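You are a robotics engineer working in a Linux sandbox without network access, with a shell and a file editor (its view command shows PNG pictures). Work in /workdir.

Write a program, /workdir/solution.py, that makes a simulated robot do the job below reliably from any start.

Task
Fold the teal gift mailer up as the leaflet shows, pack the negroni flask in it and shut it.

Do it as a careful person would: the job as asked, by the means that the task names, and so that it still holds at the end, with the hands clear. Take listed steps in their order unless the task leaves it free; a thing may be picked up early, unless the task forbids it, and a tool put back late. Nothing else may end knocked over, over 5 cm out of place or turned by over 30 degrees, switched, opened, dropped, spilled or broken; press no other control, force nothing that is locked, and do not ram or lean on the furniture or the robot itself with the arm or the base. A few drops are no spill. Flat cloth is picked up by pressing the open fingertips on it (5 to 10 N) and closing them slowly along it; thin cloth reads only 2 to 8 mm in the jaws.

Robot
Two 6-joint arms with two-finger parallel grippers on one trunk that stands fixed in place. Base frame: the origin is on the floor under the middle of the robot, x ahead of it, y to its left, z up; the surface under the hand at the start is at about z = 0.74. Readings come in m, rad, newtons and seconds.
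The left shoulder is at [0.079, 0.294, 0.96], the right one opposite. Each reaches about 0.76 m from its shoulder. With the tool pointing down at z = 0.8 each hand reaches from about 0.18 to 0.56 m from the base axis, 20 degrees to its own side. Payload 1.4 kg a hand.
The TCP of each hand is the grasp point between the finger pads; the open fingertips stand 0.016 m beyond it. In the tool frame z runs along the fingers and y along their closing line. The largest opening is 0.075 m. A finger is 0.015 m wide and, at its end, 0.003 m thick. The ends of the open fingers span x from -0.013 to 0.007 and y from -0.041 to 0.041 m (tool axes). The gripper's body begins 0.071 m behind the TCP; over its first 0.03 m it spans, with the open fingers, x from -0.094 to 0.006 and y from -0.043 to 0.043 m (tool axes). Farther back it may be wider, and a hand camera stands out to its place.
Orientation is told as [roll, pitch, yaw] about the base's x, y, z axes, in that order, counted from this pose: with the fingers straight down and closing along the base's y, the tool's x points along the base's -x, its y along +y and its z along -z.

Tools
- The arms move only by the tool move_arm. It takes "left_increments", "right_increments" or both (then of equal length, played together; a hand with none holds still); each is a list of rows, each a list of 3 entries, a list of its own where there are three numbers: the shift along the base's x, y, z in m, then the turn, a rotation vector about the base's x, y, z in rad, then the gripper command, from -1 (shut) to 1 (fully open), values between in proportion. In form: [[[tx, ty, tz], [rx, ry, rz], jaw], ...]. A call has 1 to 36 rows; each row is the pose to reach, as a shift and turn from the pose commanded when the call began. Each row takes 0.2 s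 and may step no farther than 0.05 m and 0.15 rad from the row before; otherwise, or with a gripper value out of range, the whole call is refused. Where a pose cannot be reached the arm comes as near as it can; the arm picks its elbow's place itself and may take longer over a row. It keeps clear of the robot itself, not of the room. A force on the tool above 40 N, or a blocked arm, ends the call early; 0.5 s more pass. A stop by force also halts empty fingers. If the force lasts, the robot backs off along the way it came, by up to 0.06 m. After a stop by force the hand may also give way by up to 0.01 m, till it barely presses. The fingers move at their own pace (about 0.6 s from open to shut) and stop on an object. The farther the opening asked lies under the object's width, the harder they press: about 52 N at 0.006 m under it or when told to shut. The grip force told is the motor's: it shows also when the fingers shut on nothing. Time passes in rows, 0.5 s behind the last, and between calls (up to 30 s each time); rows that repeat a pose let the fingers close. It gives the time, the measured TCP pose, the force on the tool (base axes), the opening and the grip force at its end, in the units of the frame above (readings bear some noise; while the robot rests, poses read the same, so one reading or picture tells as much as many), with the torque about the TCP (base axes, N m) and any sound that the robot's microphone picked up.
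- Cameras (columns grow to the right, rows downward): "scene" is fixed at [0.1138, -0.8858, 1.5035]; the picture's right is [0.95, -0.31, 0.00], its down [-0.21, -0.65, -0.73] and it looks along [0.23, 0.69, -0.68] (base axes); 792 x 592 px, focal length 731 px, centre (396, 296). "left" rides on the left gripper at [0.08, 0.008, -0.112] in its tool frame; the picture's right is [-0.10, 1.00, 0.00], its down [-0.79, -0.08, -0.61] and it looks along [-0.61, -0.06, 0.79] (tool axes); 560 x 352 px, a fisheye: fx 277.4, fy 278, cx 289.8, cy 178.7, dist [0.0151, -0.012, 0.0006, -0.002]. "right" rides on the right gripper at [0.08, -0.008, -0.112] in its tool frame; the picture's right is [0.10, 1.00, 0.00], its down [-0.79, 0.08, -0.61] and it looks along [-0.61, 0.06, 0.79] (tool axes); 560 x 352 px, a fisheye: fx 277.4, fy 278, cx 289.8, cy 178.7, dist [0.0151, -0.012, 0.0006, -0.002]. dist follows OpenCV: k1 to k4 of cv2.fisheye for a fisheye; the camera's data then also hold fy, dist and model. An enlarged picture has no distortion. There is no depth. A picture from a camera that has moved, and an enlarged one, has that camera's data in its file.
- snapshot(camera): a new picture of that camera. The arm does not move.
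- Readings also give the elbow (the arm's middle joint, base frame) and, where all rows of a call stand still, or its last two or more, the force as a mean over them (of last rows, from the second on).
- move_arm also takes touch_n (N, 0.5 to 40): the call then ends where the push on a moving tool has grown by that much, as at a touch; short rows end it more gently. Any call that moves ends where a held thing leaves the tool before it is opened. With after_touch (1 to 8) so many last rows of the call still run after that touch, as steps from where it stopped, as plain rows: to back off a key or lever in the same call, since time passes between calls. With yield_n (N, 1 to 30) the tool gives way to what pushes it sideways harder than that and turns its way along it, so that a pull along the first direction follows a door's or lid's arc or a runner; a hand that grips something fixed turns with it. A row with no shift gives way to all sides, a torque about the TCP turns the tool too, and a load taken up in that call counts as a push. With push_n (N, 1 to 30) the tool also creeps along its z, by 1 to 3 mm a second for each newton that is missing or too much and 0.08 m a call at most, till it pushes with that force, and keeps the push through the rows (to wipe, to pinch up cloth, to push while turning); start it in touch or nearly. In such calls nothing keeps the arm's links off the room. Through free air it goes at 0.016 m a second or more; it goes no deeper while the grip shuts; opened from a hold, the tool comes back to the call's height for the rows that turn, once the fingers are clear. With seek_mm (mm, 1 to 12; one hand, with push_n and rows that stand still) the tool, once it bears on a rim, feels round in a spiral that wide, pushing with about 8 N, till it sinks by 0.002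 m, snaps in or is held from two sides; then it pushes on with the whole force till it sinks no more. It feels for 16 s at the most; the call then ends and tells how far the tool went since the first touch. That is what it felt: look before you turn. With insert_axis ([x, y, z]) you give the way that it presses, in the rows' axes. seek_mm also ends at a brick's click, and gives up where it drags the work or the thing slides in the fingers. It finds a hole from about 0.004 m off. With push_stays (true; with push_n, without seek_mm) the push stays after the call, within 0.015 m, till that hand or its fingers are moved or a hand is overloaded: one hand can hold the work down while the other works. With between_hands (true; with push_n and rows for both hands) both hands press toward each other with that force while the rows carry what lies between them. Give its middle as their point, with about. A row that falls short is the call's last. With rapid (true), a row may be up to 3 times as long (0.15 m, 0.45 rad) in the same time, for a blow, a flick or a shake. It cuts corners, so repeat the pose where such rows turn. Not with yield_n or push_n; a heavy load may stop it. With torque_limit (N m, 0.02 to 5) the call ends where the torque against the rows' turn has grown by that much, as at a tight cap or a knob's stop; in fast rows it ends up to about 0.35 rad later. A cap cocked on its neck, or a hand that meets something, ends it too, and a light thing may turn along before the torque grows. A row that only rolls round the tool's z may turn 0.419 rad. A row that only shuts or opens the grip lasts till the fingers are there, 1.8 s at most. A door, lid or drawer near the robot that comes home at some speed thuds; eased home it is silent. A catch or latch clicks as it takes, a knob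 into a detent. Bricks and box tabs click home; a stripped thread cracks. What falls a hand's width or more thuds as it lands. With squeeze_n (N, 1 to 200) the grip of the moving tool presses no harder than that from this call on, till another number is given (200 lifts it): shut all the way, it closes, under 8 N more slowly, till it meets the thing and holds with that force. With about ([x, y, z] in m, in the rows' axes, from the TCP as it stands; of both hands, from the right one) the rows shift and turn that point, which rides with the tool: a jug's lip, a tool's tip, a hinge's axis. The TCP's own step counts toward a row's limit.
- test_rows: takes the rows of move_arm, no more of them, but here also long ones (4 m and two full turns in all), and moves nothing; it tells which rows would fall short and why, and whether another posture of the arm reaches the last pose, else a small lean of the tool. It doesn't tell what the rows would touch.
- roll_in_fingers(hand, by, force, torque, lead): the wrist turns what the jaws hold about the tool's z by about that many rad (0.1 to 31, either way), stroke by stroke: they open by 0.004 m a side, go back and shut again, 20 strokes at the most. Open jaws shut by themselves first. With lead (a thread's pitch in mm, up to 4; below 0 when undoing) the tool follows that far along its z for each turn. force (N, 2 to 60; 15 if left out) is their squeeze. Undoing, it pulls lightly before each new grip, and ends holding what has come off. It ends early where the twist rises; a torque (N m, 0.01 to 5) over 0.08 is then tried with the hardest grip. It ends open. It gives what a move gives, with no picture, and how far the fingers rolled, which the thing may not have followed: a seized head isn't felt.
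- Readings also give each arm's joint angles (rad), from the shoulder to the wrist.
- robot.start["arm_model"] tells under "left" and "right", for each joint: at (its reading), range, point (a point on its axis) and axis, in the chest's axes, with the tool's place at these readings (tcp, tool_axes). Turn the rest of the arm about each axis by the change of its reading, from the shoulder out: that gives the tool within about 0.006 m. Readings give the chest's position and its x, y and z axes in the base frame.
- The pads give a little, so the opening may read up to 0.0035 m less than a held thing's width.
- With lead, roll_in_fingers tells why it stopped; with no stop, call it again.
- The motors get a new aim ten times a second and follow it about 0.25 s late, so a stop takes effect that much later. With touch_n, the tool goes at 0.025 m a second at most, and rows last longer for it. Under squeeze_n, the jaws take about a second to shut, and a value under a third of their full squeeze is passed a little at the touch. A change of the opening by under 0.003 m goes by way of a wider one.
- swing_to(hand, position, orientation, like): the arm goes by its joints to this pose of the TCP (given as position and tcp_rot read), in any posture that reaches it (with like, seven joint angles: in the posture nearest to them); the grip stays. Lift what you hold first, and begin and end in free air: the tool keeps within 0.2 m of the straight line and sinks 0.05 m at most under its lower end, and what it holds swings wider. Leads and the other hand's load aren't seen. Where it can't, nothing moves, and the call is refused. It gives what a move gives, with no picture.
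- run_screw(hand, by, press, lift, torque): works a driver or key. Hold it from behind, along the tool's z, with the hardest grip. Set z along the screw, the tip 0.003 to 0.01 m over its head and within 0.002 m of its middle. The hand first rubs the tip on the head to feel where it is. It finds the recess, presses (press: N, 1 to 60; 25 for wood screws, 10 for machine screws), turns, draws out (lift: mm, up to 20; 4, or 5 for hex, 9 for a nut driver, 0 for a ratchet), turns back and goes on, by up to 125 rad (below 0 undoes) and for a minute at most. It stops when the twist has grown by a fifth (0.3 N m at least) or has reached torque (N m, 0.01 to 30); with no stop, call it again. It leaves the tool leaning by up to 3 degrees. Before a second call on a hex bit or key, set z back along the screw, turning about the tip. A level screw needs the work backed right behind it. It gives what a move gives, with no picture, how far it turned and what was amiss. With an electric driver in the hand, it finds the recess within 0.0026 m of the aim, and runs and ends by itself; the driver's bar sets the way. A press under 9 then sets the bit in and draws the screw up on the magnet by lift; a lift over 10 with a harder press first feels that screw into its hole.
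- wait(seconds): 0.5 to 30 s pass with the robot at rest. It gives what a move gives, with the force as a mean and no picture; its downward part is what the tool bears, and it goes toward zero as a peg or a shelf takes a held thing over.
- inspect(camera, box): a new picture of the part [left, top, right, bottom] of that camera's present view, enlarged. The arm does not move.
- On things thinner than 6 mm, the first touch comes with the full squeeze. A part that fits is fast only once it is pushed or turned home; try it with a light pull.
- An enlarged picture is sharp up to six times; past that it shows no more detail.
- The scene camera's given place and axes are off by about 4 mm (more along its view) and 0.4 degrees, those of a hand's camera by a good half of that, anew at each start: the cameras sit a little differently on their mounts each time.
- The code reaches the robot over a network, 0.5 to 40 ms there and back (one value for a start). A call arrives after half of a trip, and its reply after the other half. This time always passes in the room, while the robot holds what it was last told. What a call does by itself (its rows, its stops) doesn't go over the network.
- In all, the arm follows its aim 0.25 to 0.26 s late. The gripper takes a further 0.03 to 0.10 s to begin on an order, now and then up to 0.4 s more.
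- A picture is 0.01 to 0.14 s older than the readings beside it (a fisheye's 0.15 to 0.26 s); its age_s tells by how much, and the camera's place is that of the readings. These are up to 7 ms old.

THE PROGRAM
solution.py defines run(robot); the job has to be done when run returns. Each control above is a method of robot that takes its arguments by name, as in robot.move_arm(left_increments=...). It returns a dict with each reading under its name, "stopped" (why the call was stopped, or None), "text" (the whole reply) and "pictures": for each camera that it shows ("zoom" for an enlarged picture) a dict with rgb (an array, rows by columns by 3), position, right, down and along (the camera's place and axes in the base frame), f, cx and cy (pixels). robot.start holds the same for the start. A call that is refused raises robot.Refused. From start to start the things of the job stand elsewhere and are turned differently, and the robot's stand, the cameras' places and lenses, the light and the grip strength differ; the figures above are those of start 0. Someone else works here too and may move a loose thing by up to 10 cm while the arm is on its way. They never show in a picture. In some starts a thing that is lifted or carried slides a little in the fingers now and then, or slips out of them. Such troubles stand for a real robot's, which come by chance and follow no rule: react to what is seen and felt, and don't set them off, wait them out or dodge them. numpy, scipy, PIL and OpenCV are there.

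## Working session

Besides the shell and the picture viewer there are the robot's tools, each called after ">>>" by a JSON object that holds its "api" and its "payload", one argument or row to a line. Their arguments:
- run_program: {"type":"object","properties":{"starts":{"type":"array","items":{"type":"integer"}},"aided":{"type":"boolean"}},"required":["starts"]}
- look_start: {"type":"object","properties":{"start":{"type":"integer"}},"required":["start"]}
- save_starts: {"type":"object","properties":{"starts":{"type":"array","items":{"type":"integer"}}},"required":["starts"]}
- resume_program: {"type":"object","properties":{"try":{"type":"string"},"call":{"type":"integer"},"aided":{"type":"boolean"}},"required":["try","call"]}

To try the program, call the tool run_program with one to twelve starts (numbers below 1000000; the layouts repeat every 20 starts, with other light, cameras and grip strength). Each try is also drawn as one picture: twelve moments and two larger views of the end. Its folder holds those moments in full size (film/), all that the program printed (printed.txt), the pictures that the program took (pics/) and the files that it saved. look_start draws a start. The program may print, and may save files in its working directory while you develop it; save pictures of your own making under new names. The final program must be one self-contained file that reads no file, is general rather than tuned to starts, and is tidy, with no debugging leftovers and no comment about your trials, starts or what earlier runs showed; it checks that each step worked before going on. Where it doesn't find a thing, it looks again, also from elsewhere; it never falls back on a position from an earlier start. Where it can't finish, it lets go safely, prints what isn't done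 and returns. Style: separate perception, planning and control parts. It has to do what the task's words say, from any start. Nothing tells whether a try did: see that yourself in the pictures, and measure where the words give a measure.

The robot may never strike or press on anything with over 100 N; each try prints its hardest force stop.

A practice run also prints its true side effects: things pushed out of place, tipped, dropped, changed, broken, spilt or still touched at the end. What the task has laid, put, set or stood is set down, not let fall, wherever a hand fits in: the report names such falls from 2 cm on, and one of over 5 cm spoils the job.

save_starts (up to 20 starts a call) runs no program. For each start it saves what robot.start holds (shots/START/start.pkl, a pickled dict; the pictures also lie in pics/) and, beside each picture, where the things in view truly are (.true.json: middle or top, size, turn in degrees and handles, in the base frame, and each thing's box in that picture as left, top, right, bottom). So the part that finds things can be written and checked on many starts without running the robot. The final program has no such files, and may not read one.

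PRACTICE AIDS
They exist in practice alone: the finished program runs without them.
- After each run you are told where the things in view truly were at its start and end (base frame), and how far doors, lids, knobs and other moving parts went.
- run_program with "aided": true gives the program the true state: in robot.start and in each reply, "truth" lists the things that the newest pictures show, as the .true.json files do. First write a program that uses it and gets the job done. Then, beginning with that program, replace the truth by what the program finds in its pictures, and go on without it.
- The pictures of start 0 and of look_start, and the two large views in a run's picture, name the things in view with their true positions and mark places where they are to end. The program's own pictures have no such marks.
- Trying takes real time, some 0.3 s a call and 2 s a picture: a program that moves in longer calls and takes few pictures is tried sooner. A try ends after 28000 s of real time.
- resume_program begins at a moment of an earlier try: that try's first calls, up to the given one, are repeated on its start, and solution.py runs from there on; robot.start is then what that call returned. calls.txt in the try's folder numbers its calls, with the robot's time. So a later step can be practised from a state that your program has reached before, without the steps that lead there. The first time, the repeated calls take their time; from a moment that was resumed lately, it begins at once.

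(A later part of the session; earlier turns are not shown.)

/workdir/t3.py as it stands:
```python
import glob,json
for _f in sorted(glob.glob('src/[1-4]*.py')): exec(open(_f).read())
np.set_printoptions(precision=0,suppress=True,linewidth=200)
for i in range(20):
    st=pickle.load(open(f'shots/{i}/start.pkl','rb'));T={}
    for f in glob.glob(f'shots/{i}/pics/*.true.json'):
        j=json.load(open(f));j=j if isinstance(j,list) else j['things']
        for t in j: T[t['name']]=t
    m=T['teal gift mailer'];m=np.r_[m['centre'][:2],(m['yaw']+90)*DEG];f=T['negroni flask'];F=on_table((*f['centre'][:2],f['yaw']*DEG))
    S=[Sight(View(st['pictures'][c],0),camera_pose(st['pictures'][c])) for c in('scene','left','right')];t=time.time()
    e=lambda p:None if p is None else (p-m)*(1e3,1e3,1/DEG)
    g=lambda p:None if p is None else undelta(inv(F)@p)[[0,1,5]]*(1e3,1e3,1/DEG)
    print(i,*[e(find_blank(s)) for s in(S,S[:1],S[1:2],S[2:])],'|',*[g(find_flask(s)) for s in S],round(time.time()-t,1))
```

```bash
cd /workdir && cat src/70_job.py
```

```text
class Job:
    """The steps of the leaflet, each looked at afterwards and repeated if it did not take."""

    TRIES = 4
    SET_TIME = 4

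    def __init__(self, robot):
        self.robot = robot
        self.arms = {s: ArmModel(robot.start, s) for s in SIDES}
        self.motion = Motion(robot, self.arms)
        self.servos = self.motion.servos
        self.calibration = Calibration(self.arms, robot.start["pictures"]["scene"])
        self.mailer, self.flask, self.table = Mailer(FLAT_PLACE), None, None
        self.places, self.packed = None, False

    def steps(self):
        return ([("find the blank", self.meet_blank, ()), ("move the flask aside", self.park_flask, ()),
                 ("pull the blank into reach", self.bring_blank, ()), ("measure the arms", self.calibrate, ()),
                 ("raise the front wall", self.raise_wall, ("front",)),
                 ("crease the front wall", self.crease_front, ()),
                 ("raise the back wall", self.raise_wall, ("back",))]
                + [(f"fold the {NAME[s]} ears in", self.fold_ears, (s,)) for s in SIDES]
                + [(f"roll the {NAME[s]} wall over", self.roll_side, (s,)) for s in SIDES]
                + [("pack the flask", self.pack_flask, ())]
                + [(f"fold the lid's {NAME[s]} wing", self.fold_wing, (s,)) for s in (RIGHT, LEFT)]
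                + [("fold the tuck flap", self.fold_flap, ()), ("shut the lid", self.shut_lid, ())])

    # ---- moves in the mailer's frame ----

    def placed(self, ways):
        return {s: [goal.moved(self.mailer.frame) for goal in aims] for s, aims in ways.items()}

    def go(self, ways, *speeds, **options):
        self.motion.path(self.placed(ways), *speeds, **options)

    def travel(self, ways):
        self.go(ways, 0.13, 0.7)

    def push(self, ways, most=10):
        self.motion.follow(self.placed(ways), most)

    def swing(self, goals):
        self.motion.swing({s: goal.moved(self.mailer.frame) for s, goal in goals.items()})

    def off_by(self, side, goal):
        """How far (mm) the fingertips are from an aim, in its own terms."""
        return ((inv(self.mailer.frame) @ self.servos[side].tip()) - goal.tip)[:3, 3] * (1, side, 1) / MM

    def lift(self, side, height=85):
        now = self.servos[side].aim()
        self.motion.path({side: [Aim(shift(0, 0, z * MM) @ now.tip, now.opening) for z in (6, height)]}, 0.12)

    def hold(self, side, newtons, pull=0):
        """Press down on what lies under the fingertips, pulling it toward the robot."""
        self.motion.feel_down([side])
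        self.motion.bear({side: self.mailer.frame[:3, :3] @ (-pull, 0, -newtons)})

    def check_pinch(self, side):
        if not 0.001 < self.servos[side].read_opening < 0.0045:
            raise Failed("the fingers missed the card")

    def let_set(self, times=1):
        self.robot.wait(seconds=times * self.SET_TIME)

    def retreat(self):
        """Set down what is held, let go, and draw each hand back."""
        for servo in self.servos.values():
            servo.relax()
        with suppress(Failed):
            if self.holds_flask():
                self.set_flask_down(FULL_OPENING)
        for side, servo in self.servos.items():
            tip, slack = servo.tip(), 0.012 if servo.read_opening > 0.001 else 0
            opening = min(max(servo.read_opening + slack, servo.opening), FULL_OPENING)
            rise = max(0, TABLE_Z + 0.11 - tip[2, 3])
            for back in (-0.05 * tip[:3, 2], np.array([0.01, side * 0.02, 0.04])):
                way = [shift(*step) @ tip for step in ((0, 0, 0), back, (*back[:2], max(back[2], rise)))]
                with suppress(Failed):
                    self.motion.path({side: [Aim(spot, opening) for spot in way]}, squeeze_n=200)
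                    break

    # ---- looking ----

    def sight(self, view):
        hands = [part for s, servo in self.servos.items()
                 for name, part in hand_solids(servo.tip(), servo.read_opening).items()
                 if s != view.side or name not in ("camera", "bracket", "motor")]
        return Sight(view, self.calibration.camera(view), hands)

    def look(self, *sides):
        return [self.sight(view) for view in self.motion.look(*sides)]

    def survey(self, guesses=(), doubtful=(), sides=SIDES):
        """Look at the mailer and take over its place and its folds."""
        guesses = [self.mailer, *guesses]
        for rise in (0, 0.025, 0.05):
            self.swing({s: lookout(s, self.packed).moved(shift(0, 0, rise)) for s in sides})
            sights = self.look(*sides)
            if rise and self.mailer.folds["back"] < 20:
                place = find_blank(sights)
                guesses += [] if place is None else [Mailer(place, self.mailer.folds)]
            mailer, agreement = MailerFit(sights).find(guesses, doubtful)
            if agreement > 0.6:
                self.mailer = mailer
                return sights
            doubtful = CREASES
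        raise Failed("the mailer cannot be made out")

    def fold(self, action, wanted, least, doubtful=None, sprung=(), confirmed=lambda: True):
        """Do an action until the creases stand at the least angles, a little less for each repeat.

        It should give the wanted angles; sprung lists others that it may leave.
        """
        for repeat in range(self.TRIES):
            before = self.mailer
            try:
                action()
            except Failed:
                self.retreat()
            self.survey([*map(self.mailer.folded, (wanted, *sprung)), before], doubtful or list(wanted))
            folded = all(self.mailer.folds[crease] >= angle - 1.5 * repeat for crease, angle in least.items())
            if folded and confirmed():
                return
        raise Failed("the card does not stay folded")

    # ---- getting ready ----

    def sight_blank(self, sights):
        """Hand the views of the flat blank to the calibration."""
        for sight in sights:
            if not self.calibration.add(sight.view):
                place = find_blank([sight])
                if place is not None:
                    self.calibration.add(sight.view, place)

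    def meet_blank(self):
        sights = [self.sight(self.motion.view(s, self.robot.start)) for s in (0, *SIDES)]
        for y in (0.0, -0.1, 0.1, None):
            place = find_blank(sights)
            if place is not None:
                break
            if y is None:
                raise Failed("no flat blank is in sight")
            self.mailer = Mailer((FLAT_PLACE[0], y, 0))
            self.swing({s: lookout(s).moved(shift(0, 0, 0.06)) for s in SIDES})
            sights = self.look(0, *SIDES)
        self.calibration.new_place(place)
        self.sight_blank(sights)
        self.calibration.solve()
        self.mailer = Mailer((np.clip(place[0] + 0.03, 0.33, 0.39), np.clip(place[1], -0.08, 0.08), 0))
        for key in ((0, 100, 130, (0, -5, 10)), (-10, 105, 90, (60, -10, 20))):
            self.swing({s: aim(s, *key, 75) for s in SIDES})
            sights += self.look(*SIDES)
            self.sight_blank(sights[-2:])
            self.calibration.solve()
        self.mailer = Mailer(self.calibration.places[-1])
        self.seek_flask(sights)
        self.table = Table([sight.from_camera(self.calibration.camera(sight.view))
                            for sight in sights if sight.view.side], self.mailer, self.flask)

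    def bring_blank(self):
        for attempt in range(self.TRIES + 2):
            middle = on_table((max(self.mailer.place[0], 0.37), max(self.mailer.place[1], -0.05), 0))
            self.motion.swing({s: lookout(s).moved(middle) for s in SIDES})
            sights = self.look(*SIDES)
            place = find_blank(sights)
            if place is None:
                place = find_blank(sights + self.look(0))
            if place is None:
                raise Failed("the blank is out of sight")
            self.mailer = Mailer(MailerFit(sights).find([Mailer(place)], ())[0].place)
            if self.lies_at(self.places.flat, 0.8 + 0.15 * attempt):
                return
            try:
                self.drag_blank()
            except Failed:
                self.retreat()
        raise Failed("the blank does not follow the fingers")

    def drag_blank(self):
        """Slide the blank along under two fingertips."""
        touches, frames, end = plan_drag(self.mailer.place, self.places.flat, self.arms[LEFT].points[0])
        self.swing({s: touches[s].moved(shift(0, 0, 0.035)) for s in SIDES})
        self.go({s: [touches[s]] for s in SIDES})
        self.motion.feel_down(SIDES)
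        self.motion.bear({s: (0, 0, -8) for s in SIDES})
        for frame in frames[1:]:
            self.motion.slide({s: frame @ touches[s].tip for s in SIDES}, 8, 0.0045 if frame is frames[-1] else 0.02)
        self.motion.bear({s: (0, 0, -3) for s in SIDES})
        self.motion.path({s: [Aim(shift(0, 0, z) @ self.servos[s].tip()) for z in (0.008, 0.05)] for s in SIDES})
        self.mailer = Mailer(end)

    def calibrate(self):
        middle = on_table(0.6 * FLAT_PLACE + 0.4 * self.places.flat)
        for _ in range(self.TRIES):
            self.calibration.new_place(self.mailer.place)
            self.sight_blank(self.look(0, *SIDES))
            for left, right in zip(calibration_aims(LEFT), calibration_aims(RIGHT)):
                self.motion.swing({LEFT: left.moved(middle), RIGHT: right.moved(middle)})
                self.sight_blank(self.look(*SIDES))
            agreeing = self.calibration.solve()
            self.survey()
            if agreeing >= 11:
                return
        raise Failed("the views of the blank disagree")

    # ---- the flask ----

    @staticmethod
    def spot_flask(sights):
        return next((flask for flask in map(find_flask, sights) if flask is not None), None)

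    def seek_flask(self, sights):
        """Look over the table until the flask is found; the views are added to the sights."""
        for x, y, yaw in ((0.4, 0.28, 0), (0.48, 0.15, -10), (0.3, 0.3, -20), (0.36, 0.15, 30)):
            self.motion.swing({LEFT: aim(LEFT, 0, 0, 215, (yaw, -20, 0), 75).moved(on_table((x, y, 0))),
                               RIGHT: lookout(RIGHT, True).moved(on_table(FLAT_PLACE * (1, -1, 0)))})
            sights += self.look(0, LEFT)
            self.flask = self.spot_flask(sights[::-1])
            if self.flask is not None:
                return
        raise Failed("the flask is out of sight")

    def coax_flask(self):
        """Slide the flask into reach under a fingertip."""
        over, way = plan_coaxing(self.arms[LEFT], self.flask)
        self.motion.swing({LEFT: over.moved(shift(0, 0, 0.04))})
        self.motion.path({LEFT: [over]})
        self.motion.feel_down([LEFT])
        self.motion.bear({LEFT: (0, 0, -6)})
        self.motion.slide({LEFT: shift(*way) @ self.servos[LEFT].tip()}, 6, 0.02)
        self.servos[LEFT].relax()
        self.lift(LEFT, 40)
        self.flask = shift(*way) @ self.flask

    def holds_flask(self):
        return self.servos[LEFT].opening == 0 and abs(self.servos[LEFT].read_opening - FLASK_WIDTH) < 0.006

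    def take_flask(self, planner, goal):
        """Look at the flask from above it until it is where it was thought to be, then grip it."""
        def plan(flask):
            return planner(self.arms[LEFT], self.table, flask, goal)

        for _ in range(2 * self.TRIES):
            if self.flask is None:
                self.seek_flask([])
            planned = plan(self.flask)
            if planned is None:
                self.coax_flask()
                continue
            thought = self.flask @ planned[0]
            self.motion.swing({LEFT: flask_hover(thought)})
            self.flask = self.spot_flask(self.look(LEFT))
            planned = None if self.flask is None else plan(self.flask)
            if planned is not None:
                moved = gap(self.flask @ planned[0], thought)
                if np.linalg.norm(moved[:3]) < 0.02 and np.linalg.norm(moved[3:]) < 0.4:
                    break
        else:
            raise Failed("the flask cannot be gripped")
        take, self.flask = self.flask @ planned[0], None
        self.motion.path({LEFT: [Aim(shift(0, 0, 0.035) @ take, FULL_OPENING)]}, 0.12)
        self.motion.follow({LEFT: [Aim(shift(0, 0, 0.01) @ take, FULL_OPENING)]}, 4)
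        if self.servos[LEFT].miss()[2] > 0.006:
            raise Failed("a finger met the flask")
        self.motion.path({LEFT: [Aim(take, FULL_OPENING), Aim(take)]}, 0.04, squeeze_n=200)
        if not self.holds_flask():
            raise Failed("the fingers missed the flask")
        return planned

    def set_flask_down(self, opening):
        self.motion.feel_down([LEFT], 0.004, 6, 30, carrying=True)
        self.servos[LEFT].relax()
        end = shift(0, 0, 0.001) @ self.servos[LEFT].tip()
        self.motion.path({LEFT: [Aim(shift(0, 0, z) @ end, opening) for z in (0, 0, 0.04)]})
        return end

    def park_flask(self):
        site, spots = plan_site(self.table, self.arms[LEFT].points[0])
        self.places = Places(site, self.table)
        spots = spots_to_pack_from(self.arms[LEFT], self.table, spots, self.places.lid)
        enough = min(0.022, *(flask_room(spot, site, self.table) for spot in spots)) - 0.012
        for _ in range(self.TRIES + 2):
            if self.flask is not None and flask_room(self.flask, site, self.table) > enough:
                return
            try:
                _, way = self.take_flask(plan_parking, spots)
                self.motion.path({LEFT: way}, 0.1, carrying=True)
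                self.motion.path({LEFT: [flask_hover(self.set_flask_down(FULL_OPENING))]}, 0.12)
                self.flask = self.spot_flask(self.look(LEFT))
            except Failed:
                self.retreat()
        raise Failed("the flask stays in the way")

    def flask_inside(self, sights):
        floor = self.mailer.frame @ shift(0, 0, THICK)
        for sight in sights:
            flask = find_flask(sight, floor, (0.075, 0.11))
            if flask is not None:
                ends = apply(inv(floor) @ flask, [(FLASK_FOOT, 0, 0), (FLASK_CAP, 0, 0)])
                return (np.abs(ends[:, :2]) < (0.04, 0.09)).all()
        return False

    def pack_flask(self):
        self.carry(self.places.lid, 90)
        for _ in range(self.TRIES):
            self.swing({s: aside(s) for s in SIDES})
            try:
                self.lay_flask_in(*self.take_flask(plan_packing, self.mailer))
                inside = self.flask_inside(self.look(LEFT))
                self.travel({LEFT: [aim(LEFT, -70, 110, 125, (60, -10, 10), 75)]})
            except Failed:
                inside = False
                self.retreat()
            self.packed = self.flask_inside(self.survey()) or inside
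            if self.packed:
                return
        raise Failed("the flask is not in the mailer")
< truncated lines 320-345 >
...     self.mailer = Mailer(place, {**before.folds, "front": angle})
                self.go({LEFT: [front_grip(angle, *key) for key in ((24, 0, 1.5), (24, 0), (24, 30), (85, 30))]})
            except Failed:
                self.retreat()
            self.survey([before], ["front"])
            if self.lies_at(place):
                return
        raise Failed("the mailer cannot be moved")

    def lies_at(self, place, slack=1.0):
        return (np.abs(self.mailer.place - place) / slack < (0.012, 0.018, 7 * DEG)).all()

    def pry(self, side, at, top):
        """Push a pad on the end of a flat panel and lever it up; gives the table's felt height."""
        for _ in range(3):
            self.go({side: [at(0, 10, 25), at(0, 4, 6)]})
            self.motion.feel_down([side], newtons=7)
            table = self.off_by(side, at(0, 3, 0))[2]
            self.go({side: [at(0, -4, table - 1, 6)] + [at(0, -4, table - 1.5, 12)] * 2}, 0.04)
            self.go({side: [at(angle, -4, table, 12) for angle in (1, 2, *np.linspace(0, top, 5)[1:])]}, 0.04)
            if self.off_by(side, at(top, -4, table))[1] > -6:
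                return table
            self.go({side: [at(top, 6, table + 2), at(top - 4, 16, table)]}, 0.06)
        raise Failed("the card's edge slips off the pad")

    def raise_wall(self, wall):
        ear = (wall + " ear", LEFT)

        def action():
            stroke, at = WallStroke(wall, self.mailer, self.places.walls), pry_ear(wall)
            self.travel({LEFT: [at(0, 10, 45)], RIGHT: over_floor(RIGHT, *stroke.HOLD[wall])})
            self.hold(RIGHT, 19)
            if self.mailer.folds[ear] < 9:
                table = self.pry(LEFT, at, 38)
                self.robot.wait(seconds=1.5)
                self.go({LEFT: [at(38, 6, table + 2), at(34, 16, table)]}, 0.06)
            self.go({LEFT: [under_ear(wall, 64, 14), under_ear(wall, 58, 4)]}, 0.06)
            self.go({LEFT: stroke.fork()}, 0.04)
            self.go({LEFT: [stroke.clamp()] * 2})
            self.check_pinch(LEFT)
            self.lift(RIGHT, 75)
            self.swing({RIGHT: aside(RIGHT)})
            self.go({LEFT: stroke.rise()}, 0.05, 0.5)
            self.let_set()
            self.go({LEFT: stroke.ease()}, 0.05, 0.5)
            self.mailer = Mailer(stroke.place, self.mailer.folds)
            self.travel({LEFT: [aim(LEFT, TOWARD[wall] * 30 - 20, 205, 110, (0, -5, 25), 26)]})

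        self.fold(action, {wall: 65 if wall == "front" else 78}, {wall: 50 if wall == "front" else 66}, [wall, ear])

    def crease_front(self):
        """Bend the front wall far over, so that it stays upright."""
        def action():
            if not self.lies_at(self.places.walls):
                self.carry(self.places.walls, 72)
            self.travel({LEFT: [aim(LEFT, -70, 120, 95, (90, -15, 30))],
                         RIGHT: over_floor(RIGHT, 38, -5, (90, 1, 35))})
            self.hold(RIGHT, 13, 4)
            if self.mailer.folds["front ear", LEFT] > 7:
                self.go({LEFT: ear_return()[:-1]}, 0.1)
                self.robot.wait(seconds=2)
                self.go({LEFT: ear_return()[-1:]}, 0.1)
            self.travel({LEFT: [aim(LEFT, -92, 30, 65, (90, -20, 35)), front_push(52, 44, 4)]})
            self.push({LEFT: [front_push(angle, 44, newtons=newtons)
                              for angle, newtons in ((78, 0), (100, 3), (120, 6), (136, 8))]}, 6)
            self.motion.bear({LEFT: self.mailer.frame[:3, :3] @ (12, 0, -17)})
            self.let_set(2)
            self.go({LEFT: [front_push(angle, 42, 5) for angle in (135, 115, 95, 75)]
                     + [aim(LEFT, -75, 110, 95, (90, -15, 30))]})
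            self.lift(RIGHT)

        self.fold(action, {"front": 85}, {"front": 81}, ["front"] + [("front ear", s) for s in SIDES])

    def fold_ears(self, side):
        ears = {wall: (wall + " ear", side) for wall in ("back", "front")}

        def action():
            self.carry(self.places.ears[side], 78)
            self.go({-side: over_floor(-side, -39, 47, (90, 0, 31))}, 0.1)
            self.hold(-side, 15)
            for wall, ear in ears.items():
                if self.mailer.folds[ear] < 58:
                    come, around, leave = ear_ways(side, wall)
                    self.travel({side: come})
                    self.push({side: around})
                    self.let_set()
                    self.travel({side: leave})
            self.lift(-side)

        self.fold(action, dict.fromkeys(ears.values(), 73), dict.fromkeys(ears.values(), 58))

    def roll_side(self, side):
        """Raise a side wall, roll it over the ears and latch its tabs in the floor."""
        outer, top, inner = (("outer", side), ("top", side), ("inner", side))
        loose = self.mailer.folds["outer", -side] < 80

        def action():
            self.carry(self.places.sides[side], 90)
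            if self.mailer.folds[outer] > 8:
                self.survey(doubtful=[top, inner])
            self.motion.clicks = 0
            if self.mailer.folds[outer] > 78:
                self.travel({side: [roll_pinch(side, z, 38) for z in (90, 40)]})
            else:
                self.roll_over(side, loose)
            if not loose:
                self.let_go(-side)
            self.pinch_side(side)
            self.latch_side(side, loose)
            self.let_go(-side)
            self.seat_side(side)

        square = dict.fromkeys(("front", "back", ("front ear", side), ("back ear", side), outer), 89)
        self.fold(action, {**square, top: 86, inner: 93}, {outer: 80}, ["back", "front", outer],
                  [{outer: 50, top: 42, inner: 62}, {outer: 45, top: 26, inner: 6}], lambda: self.motion.clicks)

    def let_go(self, side):
        now = self.servos[side].aim()
        if now.tip[2, 3] < TABLE_Z + 0.06:
            opening = 0.04 if self.servos[side].read_opening > 0.001 else 0
            above = shift(-0.015, side * 0.015, TABLE_Z + 0.09 - now.tip[2, 3])
            self.motion.path({side: [Aim(step @ now.tip, opening) for step in (shift(0, 0, 0.002), above)]}, 0.1)

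    def prop(self, side, wall, angle, upright):
        self.let_go(side)
        self.go({side: [ear_prop(side, wall, angle, *key) for key in ((40, 45), (40,), (0,), (0,))]}, 0.1)
        self.check_pinch(side)
        self.go({side: [ear_prop(side, wall, part).pressing(8) for part in np.linspace(angle + 1, upright, 4)]})

    def ease_back_wall(self, side, angle):
        """Let the propped back wall lean out a little: the side wall's top would catch on its edge."""
        tip = back_wall_opened(self.mailer, angle) @ self.servos[side].tip()
        self.servos[side].relax()
        self.motion.follow({side: [Aim(tip)] * 2}, 3)

    def roll_over(self, side, loose):
        """Loose walls are set upright on the way, or their ears would stand too high."""
        self.travel({side: [aim(side, -25, 200, 110, (0, -16, 15), 30)],
                     -side: over_floor(-side, -17, 50, (0, -23, 15))})
        self.hold(-side, 17)
        for _ in range(self.TRIES):
            start, bend = self.mailer.folds["outer", side], self.mailer.bend(side)
            if start + bend > 14:
                break
            self.pry_side_up(side)
        else:
            raise Failed("the side wall stays flat")
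        come, raising = (reroll_ways if bend > 88 else roll_ways)(side, start)
        self.go({side: come}, 0.1)
        self.push({side: raising})
        if loose:
            self.prop(-side, "front", 79, 97)
            self.prop(-side, "back", 74, 92)
            self.ease_back_wall(-side, 4)
        self.push({side: [roll_push(side, 90, *key) for key in ((130, 34, 3, 40), (148, 34, 3, 32))]}, 12)

    def pry_side_up(self, side):
        top, inner, at = ("top", side), ("inner", side), pry_side(side)
        self.travel({side: [at(0, 10, 40)]})
        table = self.pry(side, at, 40)
        self.go({side: [at(bend, -4, table, newtons) for bend, newtons in ((52, 8), (64, 6), (74, 4))]}, 0.04)
        self.robot.wait(seconds=2)
        self.go({side: [at(60, -4, 0), at(45, -2, 0), at(35, 20, 0)]})
        self.survey([self.mailer.folded({top: 15, inner: 15})], [top], [side])

    def pinch_side(self, side):
        self.push({side: [roll_pinch(side, 20, 32), roll_pinch(side, 10, 38)]}, 6)
        for openings in ((26, 14, 0, 0), (14, 0, 0), (14, 0, 0)):
            self.go({side: [roll_pinch(side, 10, opening) for opening in openings]}, 0.03)
            if 0.006 < self.servos[side].read_opening < 0.0105:
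                return
        raise Failed("the side wall does not close over the ears")

    def latch_side(self, side, loose):
        """Wipe down the pinched wall until its tabs click."""
        for wipe, squeeze in enumerate((8, 11, 13, 11)):
            if loose and wipe:
                self.ease_back_wall(-side, 3 if wipe < 3 else -9)
            self.go({side: [roll_pinch(side, 10, 0)] * 5}, squeeze_n=squeeze)
            self.go({side: [roll_pinch(side, z, 0).pressing(share * squeeze)
                            for z, share in ((8, 1), (6, 1.75), (5, 2), (5, 2))]}, 0.01)
            if self.motion.clicks:
                break
            self.go({side: [roll_pinch(side, z, 13) for z in (6, 6, 6, 10)]}, 0.02, squeeze_n=200)
            self.go({side: [roll_pinch(side, 10, 0)] * 2})
        self.go({side: [roll_pinch(side, 4, 0).pressing(10)] * 5}, squeeze_n=4)
        self.go({side: [aim(side, u, 89.8, z, (0, -22, 0), opening)
                        for u, z, opening in ((-18, 6, 16), (-18, 9, 60), (-35, 90, 60))]}, squeeze_n=200)

    def seat_side(self, side):
        """Press the latched wall's top level."""
        self.travel({side: [aim(side, u, 89, z, (90, -6, 6)) for u, z in ((-35, 90), (-16, 64))],
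                     -side: [lookout(-side)]})
        self.hold(side, 15)
        self.robot.wait(seconds=1)
        self.lift(side, 35)

    # ---- the lid ----

    def fold_wing(self, side):
        """Pinch a wing and bend it so far that it stays square to the lid."""
        def action():
            if not self.lies_at(self.places.lid):
                self.carry(self.places.lid, 90)
            start = np.clip(self.mailer.folds["wing", side], 0, 85)
            self.travel({side: [aim(side, -25, 150, 170, (90, -8, 35), 60), wing_pinch(side, start, 60, 20, 20)],
                         -side: [aim(-side, -55, 135, 80, (15, -12, 35)), wing_stop(-side, 112, 40)]})
            self.go({side: [wing_pinch(side, start, opening) for opening in (60, 0, 0)],
                     -side: [wing_stop(-side)]}, 0.1)
            self.check_pinch(side)
            angles, place = np.linspace(start, 150, 11)[1:], self.places.lid
            self.go(wing_turn(side, self.mailer, place, zip(angles, np.linspace(0, 1.3, 10).clip(0, 1))))
            self.let_set()
            self.go(wing_turn(side, self.mailer, place, ((140, 0.5), (130, 0), (108, 0), (90, 0))))
            self.go({side: [wing_pinch(side, 90, 30), wing_pinch(side, 90, 30, 0, 50)],
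                     -side: [wing_stop(-side), aim(-side, -55, 135, 80, (15, -12, 35))]})
            self.travel({side: [aim(side, -55, 130, 175, (0, -22, 10), 30)]})

        self.fold(action, {("wing", side): 87}, {("wing", side): 81})

    def fold_flap(self):
        def action():
            if not self.lies_at(self.places.lid):
                self.carry(self.places.lid, 90)
            start = np.clip(self.mailer.folds["flap"], 0, 60)
            self.travel({LEFT: [aim(LEFT, -30, 120, 215, (60, -12, 25), 60), flap_pinch(start, start - 1, 60, off=40)],
                         RIGHT: over_right_wall()})
            self.hold(RIGHT, 12)
            self.go({LEFT: [flap_pinch(start, start - 3, *key) for key in ((60,), (0,), (0, 8))]}, 0.1)
            self.check_pinch(LEFT)
            self.go({LEFT: [flap_pinch(angle, angle + lid - 3, 0, 9, lid=lid)
                            for angle, lid in np.linspace((start, -3), (100, -21), 6)[1:]]})
            self.let_set(2)
            self.go({LEFT: [flap_pinch(62, 57, *key) for key in ((0,), (34,), (34, 0, 40))]})
            self.travel({LEFT: [aim(LEFT, -55, 110, 200, (60, -25, 25), 34)], RIGHT: over_right_wall()[::-1]})

        self.fold(action, {"flap": 55}, {"flap": 45}, sprung=[{"flap": 35}])

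    def tuck_flap(self, start):
        """Lower the lid from this lean and squeeze the flap in behind the front wall."""
        self.push({LEFT: [lid_push(*key) for key in ((-6, 17, -6), (5, 17, -8), (20, 17, -12), (35, 19, -16),
                                                     (47, 24, -18)) if key[0] > start]}, 6)
        self.go({LEFT: [lid_corner(47, np.clip(self.mailer.folds["flap"], 45, 75))]})
        self.push({LEFT: [lid_corner(*key) for key in ((47, 75), (47, 95), (47, 110), (49, 116), (53, 116), (58, 115),
                                                       (63, 112), (68, 107, 29), (72, 102, 26))]}, 8)
        for _ in range(3):
            if self.servos[LEFT].miss()[2] > 0.003:
                self.push({LEFT: [lid_corner(73, 102, 25)]}, 11)
        self.push({LEFT: [lid_push(76, 26, 17, 37)]}, 7)

    def shut_lid(self):
        """Tuck the flap in and press the lid home; it stays down only with the flap inside."""
        def action():
            if not self.lies_at(self.places.lid) and self.mailer.folds["lid"] < 20:
                self.carry(self.places.lid, 90)
            lean = lid_lean(self.mailer.folds)
            start = min(lean - 1, 40)
            self.travel({LEFT: [aim(LEFT, -40, 100, 230, (70, -15, 30), 72), lid_push(start, -60, 0, 75, 14),
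                                lid_push(start, 16, -5, 75, 10)], RIGHT: over_right_wall()})
            self.hold(RIGHT, 19)
            try:
                if lean < 72:
                    self.tuck_flap(start)
                self.push({LEFT: [lid_push(80, 24, 6, 52), lid_push(85, 22, 5, 66), lid_push(88, 22, 10),
                                  lid_push(90, 22, 10).pressing(10)]}, 7)
            except Failed:
                self.servos[LEFT].relax()
                self.lift(LEFT, 125)
                raise
            self.let_set(2)
            self.go({LEFT: [lid_push(90, 22, 10, off=10), lid_push(90, 22, 10, off=90)]})
            self.lift(RIGHT, 60)

        self.fold(action, {"back": 91, "lid": 91, "flap": 88}, {"lid": 80},
                  confirmed=lambda: self.mailer.folds["back"] + self.mailer.folds["lid"] > 175.5)


def run(robot):
    job = Job(robot)
    steps = job.steps()
    for index, (_, step, arguments) in enumerate(steps):
        try:
            step(*arguments)
        except (Failed, robot.Refused) as trouble:
            print(f"Stopped: {trouble}. Not done: {'; '.join(name for name, _, _ in steps[index:])}.")
            try:
                job.retreat()
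            except (Failed, robot.Refused):
                print("The hands could not be drawn back.")
            return
    print("The mailer is folded, packed and shut.")
```

```bash
cd /workdir && cat src/z.py src/t3.py build.sh; cat src/60_ctl.py
```

```text
STATE=None;STOP=99;TRUE=False;SAVE=True
FC=[]
def dump(name,obj):
    if SAVE: pickle.dump(obj,open(name,'wb'))
def pack_s(s): return (dict({k:v for k,v in s.view.picture.items() if k!='rgb'}),cv2.imencode('.png',np.uint8(s.view.rgb))[1].tobytes(),s.view.side,inv(s.to_camera),[(v.tip(),v.read_opening) for v in J.servos.values()])
def pl(p): return '(%.0f,%.0f,%.1f)'%(p[0]/MM,p[1]/MM,p[2]/DEG)
def where(): return '>'.join(f.name for f in traceback.extract_stack() if f.filename==where.__code__.co_filename and f.name not in('run','where','play','_play','path','follow','fold','action','go','_find','_fail','__init__'))
def hooks():
    play0,find0,solve0,flask0=Motion.play,MailerFit.find,Calibration.solve,find_flask
    def _play(s,rows,**k):
        try: play0(s,rows,**k)
        finally:
            B=J.mailer.frame;x=''
            for d in rows:
                v=s.servos[d];m=lambda p:','.join('%.0f'%a for a in p)
                x+=f" {NAME[d][0]}[{m((inv(B)@v.tip())[:3,3]/MM*[1,d,1])}] e[{m(B[:3,:3].T@v.miss()/MM*[1,d,1])}] F[{m(s.reply[NAME[d]+'_wrist_force'])}] o{v.read_opening/MM:.1f}"
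                FC.append((gap(v.felt_command(),v.command),gap(v.model.read_tcp(v.joints),v.command),v.read_force))
            ch={k:v for k,v in D.fresh.items() if abs(v-D.shown.get(k,0))>1.9};D.shown.update(ch)
            t=D.things.get('teal gift mailer')
            if t and 'roll_side' in where():
                x+=' B'+'/'.join('%.0f'%(90+np.arctan2(.054-p[0],p[2])/DEG) for n in('back wall','lid','right lid wing','left lid wing') if n in D.seen for p in [apply(inv(on_table(D.place())),np.array(D.seen[n]['centre']))])
            D.p(D.n,where().split('>',1)[-1],x,*(['|',ff(ch),pl(D.place()),'tilt%d'%t['tilt']*(t['tilt']>1)] if t else []))
    def _find(s,guesses,doubtful):
        t=time.time();m,a=find0(s,guesses,doubtful);tr=(D.place(),dict(D.folds)) if 'teal gift mailer' in D.things else None
        dump(f'fit_{D.n:03d}.pkl',([pack_s(x) for x in s.sights],[(g.place,g.folds) for g in guesses],list(doubtful),tr))
        D.p('##',D.n,'fit',pl(m.place),ff({k:v for k,v in m.folds.items() if abs(v)>3}),'a=%.2f %.0fs'%(a,time.time()-t))
        if tr:
            D.p('##   true',pl(m.place-tr[0]),ff({k:v for k,v in tr[1].items() if abs(v-m.folds[k])>3}))
            if TRUE:
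                if max(map(abs,tr[1].values()))<3: J.G=m.frame@inv(on_table(tr[0]))
                F=J.G@on_table(tr[0]);p=np.r_[F[:2,3],np.arctan2(F[1,0],F[0,0])]
                return Mailer(m.place if (np.abs(m.place-p)<(.0025,.0025,.025)).all() else p,tr[1]),1
        return m,a
    def _solve(s):
        n=solve0(s);D.p('## cal',n,np.round(s.scores).astype(int),pl(s.places[-1]));return n
    def _flask(sight,*a):
        f=flask0(sight,*a);dump(f'flask_{D.n:03d}_{sight.view.side}.pkl',(pack_s(sight),a))
        D.p('## flask',sight.view.side,None if f is None else pl([*f[:2,3],np.arctan2(f[1,0],f[0,0])]));return f
    def _fail(s,*a): Exception.__init__(s,*a);D.p('## FAIL',D.n,where(),*a)
    Motion.play,MailerFit.find,Calibration.solve,Failed.__init__=_play,_find,_solve,_fail;globals()['find_flask']=_flask
def run(robot):
    global D,J
    D=Dev(robot,5000);D.shown={};k=0
    if STATE: J,k=load_state(D,STATE)
    else: J=Job(D)
    if hasattr(J,'site'): J.places=Places(J.site,J.table)
    hooks();steps=J.steps()
    for i in range(k,min(STOP,len(steps))):
        D.p('#### step',i,steps[i][0],'t=%.0f real=%.0f'%(D.t,time.time()-D.t0))
        try: steps[i][1](*steps[i][2])
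        except Exception as e:
            D.p('#### STOPPED',i,steps[i][0],e if isinstance(e,Failed) else traceback.format_exc());D.snapshot(camera='scene');return
        save_state(D,(J,i+1));dump('fc.pkl',FC)
    D.p('#### DONE t=%.0f real=%.0f'%(D.t,time.time()-D.t0))
Job.TRIES=3
#!/bin/bash
# build.sh [-s run call] files...
cd /workdir; S=""
if [ "$1" = -s ]; then S=$(ls runs/$2*/state_$3.pkl); echo $S; shift 3; fi
cat src/[0-9]*.py src/dev.py "$@" > solution.py
[ -n "$S" ] && python3 -c "import base64,zlib;print('STATE=%r'%base64.b64encode(zlib.compress(open('$S','rb').read())).decode())" >> solution.py
python3 -m py_compile solution.py
# =============================================================================
# Control
# =============================================================================

class Servo:
    """Turns aims into commands for one arm, allowing for its softness and friction."""

    STIFFNESS = np.array([250.0, 300, 250, 28, 23, 6])
    FRICTION = np.array([0.1, 0.3, 0.3, 0.55, 0.55, 0.65]) * DEG

    def __init__(self, model, start):
        self.model, self.side = model, model.side
        self.joints = model.rest
        self.read(start)
        self.command = read_pose(start, self.side)
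        self.wanted = self.joints
        self.opening, self.force, self.trim = FULL_OPENING, np.zeros(3), 0.0
        self.sliding, self.unsure = np.zeros(6), False
        self.lag = np.c_[self.FRICTION, np.zeros(6)]
        self.lag_doubt = np.array([np.diag([0.25 * DEG, 0.5 * DEG]) ** 2] * 6)

    def read(self, reply):
        name = NAME[self.side]
        rough = np.array(reply[name + "_joint angles"])[REAL_JOINTS]
        fine = self.model.solve(read_pose(reply, self.side), rough, self.model.read_tcp)
        self.joints = rough if fine is None else fine
        self.read_opening = reply[name + "_opening"]
        self.read_force = np.array(reply[name + "_wrist_force"])
        self.read_torque = np.array(reply[name + "_torque"])

    def felt_command(self):
        """The pose that the robot now commands, judged by where the arm is and how hard it pushes."""
        if np.linalg.norm(self.read_force) < 8:
            return self.model.read_tcp(self.joints)
        lever = -self.model.read_tcp(self.joints)[:3, :3] @ TIP[:3, 3]
        load = np.r_[self.read_force, self.read_torque + cross(lever, self.read_force)]
        return self.model.read_tcp(self.joints - self.model.jacobian(self.joints).T @ load / self.STIFFNESS)

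    def tip(self):
        return self.model.tip(self.joints)

    def aim(self):
        return Aim(self.model.tip(self.wanted), self.opening, self.force, self.wanted, self.trim)

    def commands(self, aims):
        """The TCP poses to command for a run of aims."""
        poses, last = [], self.joints
        for aim in aims:
            self.sliding = np.clip(self.sliding + (aim.joints - last) / (0.1 * DEG), -1, 1)
            torque = self.model.jacobian(aim.joints)[:3].T @ aim.force
            joints = aim.joints + aim.trim + torque / self.STIFFNESS + self.lag[:, 0] * self.sliding + self.lag[:, 1]
            self.sent = np.clip(joints, self.model.low + 0.01, self.model.high - 0.01)
            poses.append(self.model.read_tcp(self.sent))
            last = aim.joints
        self.wanted, self.opening, self.force, self.trim = aim.joints, aim.opening, aim.force, aim.trim
        return poses

    def learn(self):
        """Update friction and bias from where a move through free air came to rest.

        After a stop, the miss tells instead where the robot's command has got to.
        """
        if self.unsure or np.linalg.norm(self.miss()) > 0.008:
            if np.linalg.norm(self.read_force) < 8:
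                self.command, self.unsure = self.model.read_tcp(self.sent + self.joints - self.wanted), False
            return
        for i in np.flatnonzero(np.abs(self.sliding) == 1):
            row = np.array([self.sliding[i], 1.0])
            gain = self.lag_doubt[i] @ row / (row @ self.lag_doubt[i] @ row + (0.25 * DEG) ** 2)
            surprise = self.sent[i] - self.joints[i] - row @ self.lag[i]
            self.lag[i] += gain * np.clip(surprise, -DEG, DEG)
            self.lag_doubt[i] += np.diag([0, 0.04 * DEG]) ** 2 - np.outer(gain, row @ self.lag_doubt[i])

    def miss(self):
        return (self.tip() - self.model.tip(self.wanted))[:3, 3]

    def next_trim(self, most):
        """The trim that makes up for the present miss, pressing by `most` newtons at the most."""
        levers = self.model.jacobian(self.joints)[:3]
        give = levers.T / self.STIFFNESS[:, None]
        force = np.linalg.solve(levers @ give, levers @ (self.trim * np.ones(6)))
        force -= 0.8 * np.linalg.solve(levers @ give + 0.0006 * np.eye(3), self.miss())
        return give @ force * min(1, most / (np.linalg.norm(force) + 1e-9))

    def relax(self):
        self.wanted, self.force, self.trim = self.joints, np.zeros(3), 0.0


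class Motion:
    """Plays paths of aims on one arm or on both together."""

    ROW_TIME = 0.2
    JAW_STEP = 0.0035
    BLOCKED = 22
    NEAR_ENOUGH = 0.012

    def __init__(self, robot, arms):
        self.robot = robot
        self.servos = {s: Servo(arms[s], robot.start) for s in SIDES}
        self.reply = robot.start
        self.clicks = 0

    def play(self, rows, carrying=False, **options):
        """Run one aim a row; rows maps a side to its aims, with their joints solved."""
        steps, sides, slips = self.steps(rows), list(rows), 0
        while steps:
            steps = self.split(steps)
            chunk = steps[:36]
            self.reply = self.robot.move_arm(**{NAME[s] + "_increments": self.increments(s, chunk) for s in sides},
                                             **options)
            done, text = len(chunk), self.reply["text"]
            self.clicks += text.count("click")
            cut = re.search(r"row (\d+)", text) if self.reply["stopped"] or "out of reach" in text else None
            for s, servo in self.servos.items():
                servo.read(self.reply)
                servo.command = chunk[min(int(cut[1]), done) - 1 if cut else -1][s][0]
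                if self.reply["stopped"] or NAME[s] + " hand out of reach" in text:
                    servo.command, servo.unsure = servo.felt_command(), True
            if self.reply["stopped"] or "out of reach" in text:
                short = max(map(float, re.findall(r"short by ([\d.]+) m", text)), default=1.0)
                if cut and not self.reply["stopped"] and short < self.NEAR_ENOUGH:
                    done = int(cut[1])
                elif cut and "left the tool" in text and not carrying and slips < 6:
                    done, sides, slips = int(cut[1]) - 1, SIDES, slips + 1
                else:
                    for servo in self.servos.values():
                        servo.relax()
                    raise Failed("an arm was stopped on its way")
            steps = steps[done:]

    def steps(self, rows):
        """For each row, each hand's command and opening."""
        count = max(len(aims) for aims in rows.values())
        poses = {s: [servo.command] * count for s, servo in self.servos.items()}
        openings = {s: [servo.opening] * count for s, servo in self.servos.items()}
        for s, aims in rows.items():
            aims = aims + aims[-1:] * (count - len(aims))
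            poses[s], openings[s] = self.servos[s].commands(aims), [aim.opening for aim in aims]
        return [{s: (poses[s][i], openings[s][i]) for s in SIDES} for i in range(count)]

    def split(self, steps):
        """These steps, with more between them where one is longer than a row may be."""
        short, last = [], {s: servo.command for s, servo in self.servos.items()}
        for step in steps:
            gaps = np.array([gap(step[s][0], last[s]) for s in SIDES])
            parts = 1 + int(max(np.linalg.norm(gaps[:, :3], axis=1).max() / 0.049,
                                np.linalg.norm(gaps[:, 3:], axis=1).max() / 0.148))
            short += [{s: (blend(last[s], step[s][0], (k + 1) / parts), step[s][1]) for s in SIDES}
                      for k in range(parts)]
            last = {s: step[s][0] for s in SIDES}
        return short

    def increments(self, side, steps):
        moves = [(gap(step[side][0], self.servos[side].command), step[side][1]) for step in steps]
        return [[move[:3].tolist(), move[3:].tolist(), float(np.clip(2 * opening / FULL_OPENING - 1, -1, 1))]
                for move, opening in moves]

    def path(self, ways, speed=0.08, turn_speed=0.6, **options):
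        """Straight lines through aims; ways maps a side to its list of them."""
        last = {s: self.servos[s].aim() for s in ways}
        joints = {s: last[s].joints for s in ways}
        rows = {s: [] for s in ways}
        for leg in range(max(len(aims) for aims in ways.values())):
            goal = {s: aims[min(leg, len(aims) - 1)] for s, aims in ways.items()}
            seconds = max(max(np.linalg.norm(gap(goal[s].tip, last[s].tip)[:3]) / speed,
                              np.linalg.norm(gap(goal[s].tip, last[s].tip)[3:]) / turn_speed,
                              np.linalg.norm(goal[s].force - last[s].force) / 20,
                              abs(goal[s].opening - last[s].opening) / 0.1) for s in ways)
            count = max(1, int(np.ceil(seconds / self.ROW_TIME - 0.2)))
            for s in ways:
                a, b, model = last[s], goal[s], self.servos[s].model
                notches = max(1, int(abs(b.opening - a.opening) / self.JAW_STEP))
                for part in np.arange(1, count + 1) / count:
                    tip = blend(a.tip, b.tip, part)
                    joints[s] = model.reach(tip, joints[s])
                    opening = a.opening + round(part * notches) / notches * (b.opening - a.opening)
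                    rows[s].append(Aim(tip, opening, a.force + part * (b.force - a.force), joints[s],
                                       a.trim + part * (b.trim - a.trim)))
            last = goal
        self.play(rows, **options)

    def follow(self, ways, most=10, speed=0.06, **options):
        """Like path, but aim by aim, making up for what the work pushes the hands off their way."""
        for leg in range(max(len(aims) for aims in ways.values())):
            goals = {s: aims[min(leg, len(aims) - 1)] for s, aims in ways.items()}
            self.path({s: [Aim(aim.tip, aim.opening, aim.force, trim=self.servos[s].next_trim(most))]
                       for s, aim in goals.items()}, speed, **options)
            if any(np.linalg.norm(self.servos[s].read_force + goals[s].force) > self.BLOCKED for s in goals):
                raise Failed("a hand is blocked")

    def feel_down(self, sides, first=0.005, newtons=4, steps=8, **options):
        """Lower these hands in small steps until each of them bears on something."""
        free = {s: min(self.servos[s].read_force[2], 4) for s in sides}
        for step in [first] + [0.003] * steps:
            aims = {s: self.servos[s].aim() for s in free}
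            self.path({s: [Aim(shift(0, 0, -step) @ aim.tip, aim.opening, trim=aim.trim)]
                       for s, aim in aims.items()}, 0.03, **options)
            free = {s: force for s, force in free.items()
                    if self.servos[s].read_force[2] < force + newtons and self.servos[s].miss()[2] < 0.007}
            if not free:
                return
        raise Failed("there is nothing under the fingers")

    def bear(self, forces):
        """Bear on the work with these forces, from where the hands are."""
        for s in forces:
            self.servos[s].relax()
        self.path({s: [Aim(self.servos[s].tip(), self.servos[s].opening, force)] for s, force in forces.items()})

    def slide(self, tips, newtons, near):
        """Bear down and draw the work along, pulling harder until the fingertips are near these poses."""
        pulls = {s: np.zeros(3) for s in tips}
        for most in (5.5, 9, 11, 12):
            behind = {s: (tip - self.servos[s].tip())[:3, 3] for s, tip in tips.items()}
            if all(np.linalg.norm(way[:2]) < near for way in behind.values()):
                return
            for s, way in behind.items():
                pulls[s][:2] += way[:2] / 0.0035
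                pulls[s] *= min(1, most / (np.linalg.norm(pulls[s]) + 1e-9))
            self.path({s: [Aim(shift(0, 0, -behind[s][2]) @ tip, 0, pulls[s] - (0, 0, newtons))]
                       for s, tip in tips.items()})

    def swing(self, goals):
        """Go through free air by the joints; goals maps a side to its aim."""
        try:
            self.turn_joints(goals)
        except Failed:
            self.path({s: [Aim(shift(0, 0, 0.02) @ self.servos[s].tip(), self.servos[s].opening)] for s in goals})
            self.turn_joints(goals)

    def turn_joints(self, goals):
        ends, count = {}, 2
        for s, goal in goals.items():
            servo = self.servos[s]
            ends[s] = servo.model.reach(goal.tip)
            move = gap(goal.tip, servo.aim().tip)
            count = max(count, 2 + int(max(np.linalg.norm(move[:3]) / 0.04, np.linalg.norm(move[3:]) / 0.13,
                                           np.abs(ends[s] - servo.wanted).max() / 0.14)))
        parts = np.r_[np.arange(1, count) / (count - 0.8), 1]
        self.play({s: [Aim(None, goal.opening, joints=ends[s] * part + self.servos[s].wanted * (1 - part))
                       for part in parts] for s, goal in goals.items()})
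        for s in goals:
            self.servos[s].learn()

    def look(self, *sides):
        """New views from these cameras, once the arms have come to rest."""
        time.sleep(0.4)
        return [self.view(s, self.robot.snapshot(camera=NAME.get(s, "scene"))) for s in sides]

    def view(self, side, reply):
        picture = reply["pictures"][NAME.get(side, "scene")]
        if not side:
            return View(picture, 0)
        servo = self.servos[side]
        joints = servo.model.solve(camera_pose(picture) @ inv(servo.model.mount), servo.joints,
                                   servo.model.read_tcp)
        return View(picture, side, servo.joints if joints is None else joints)
```

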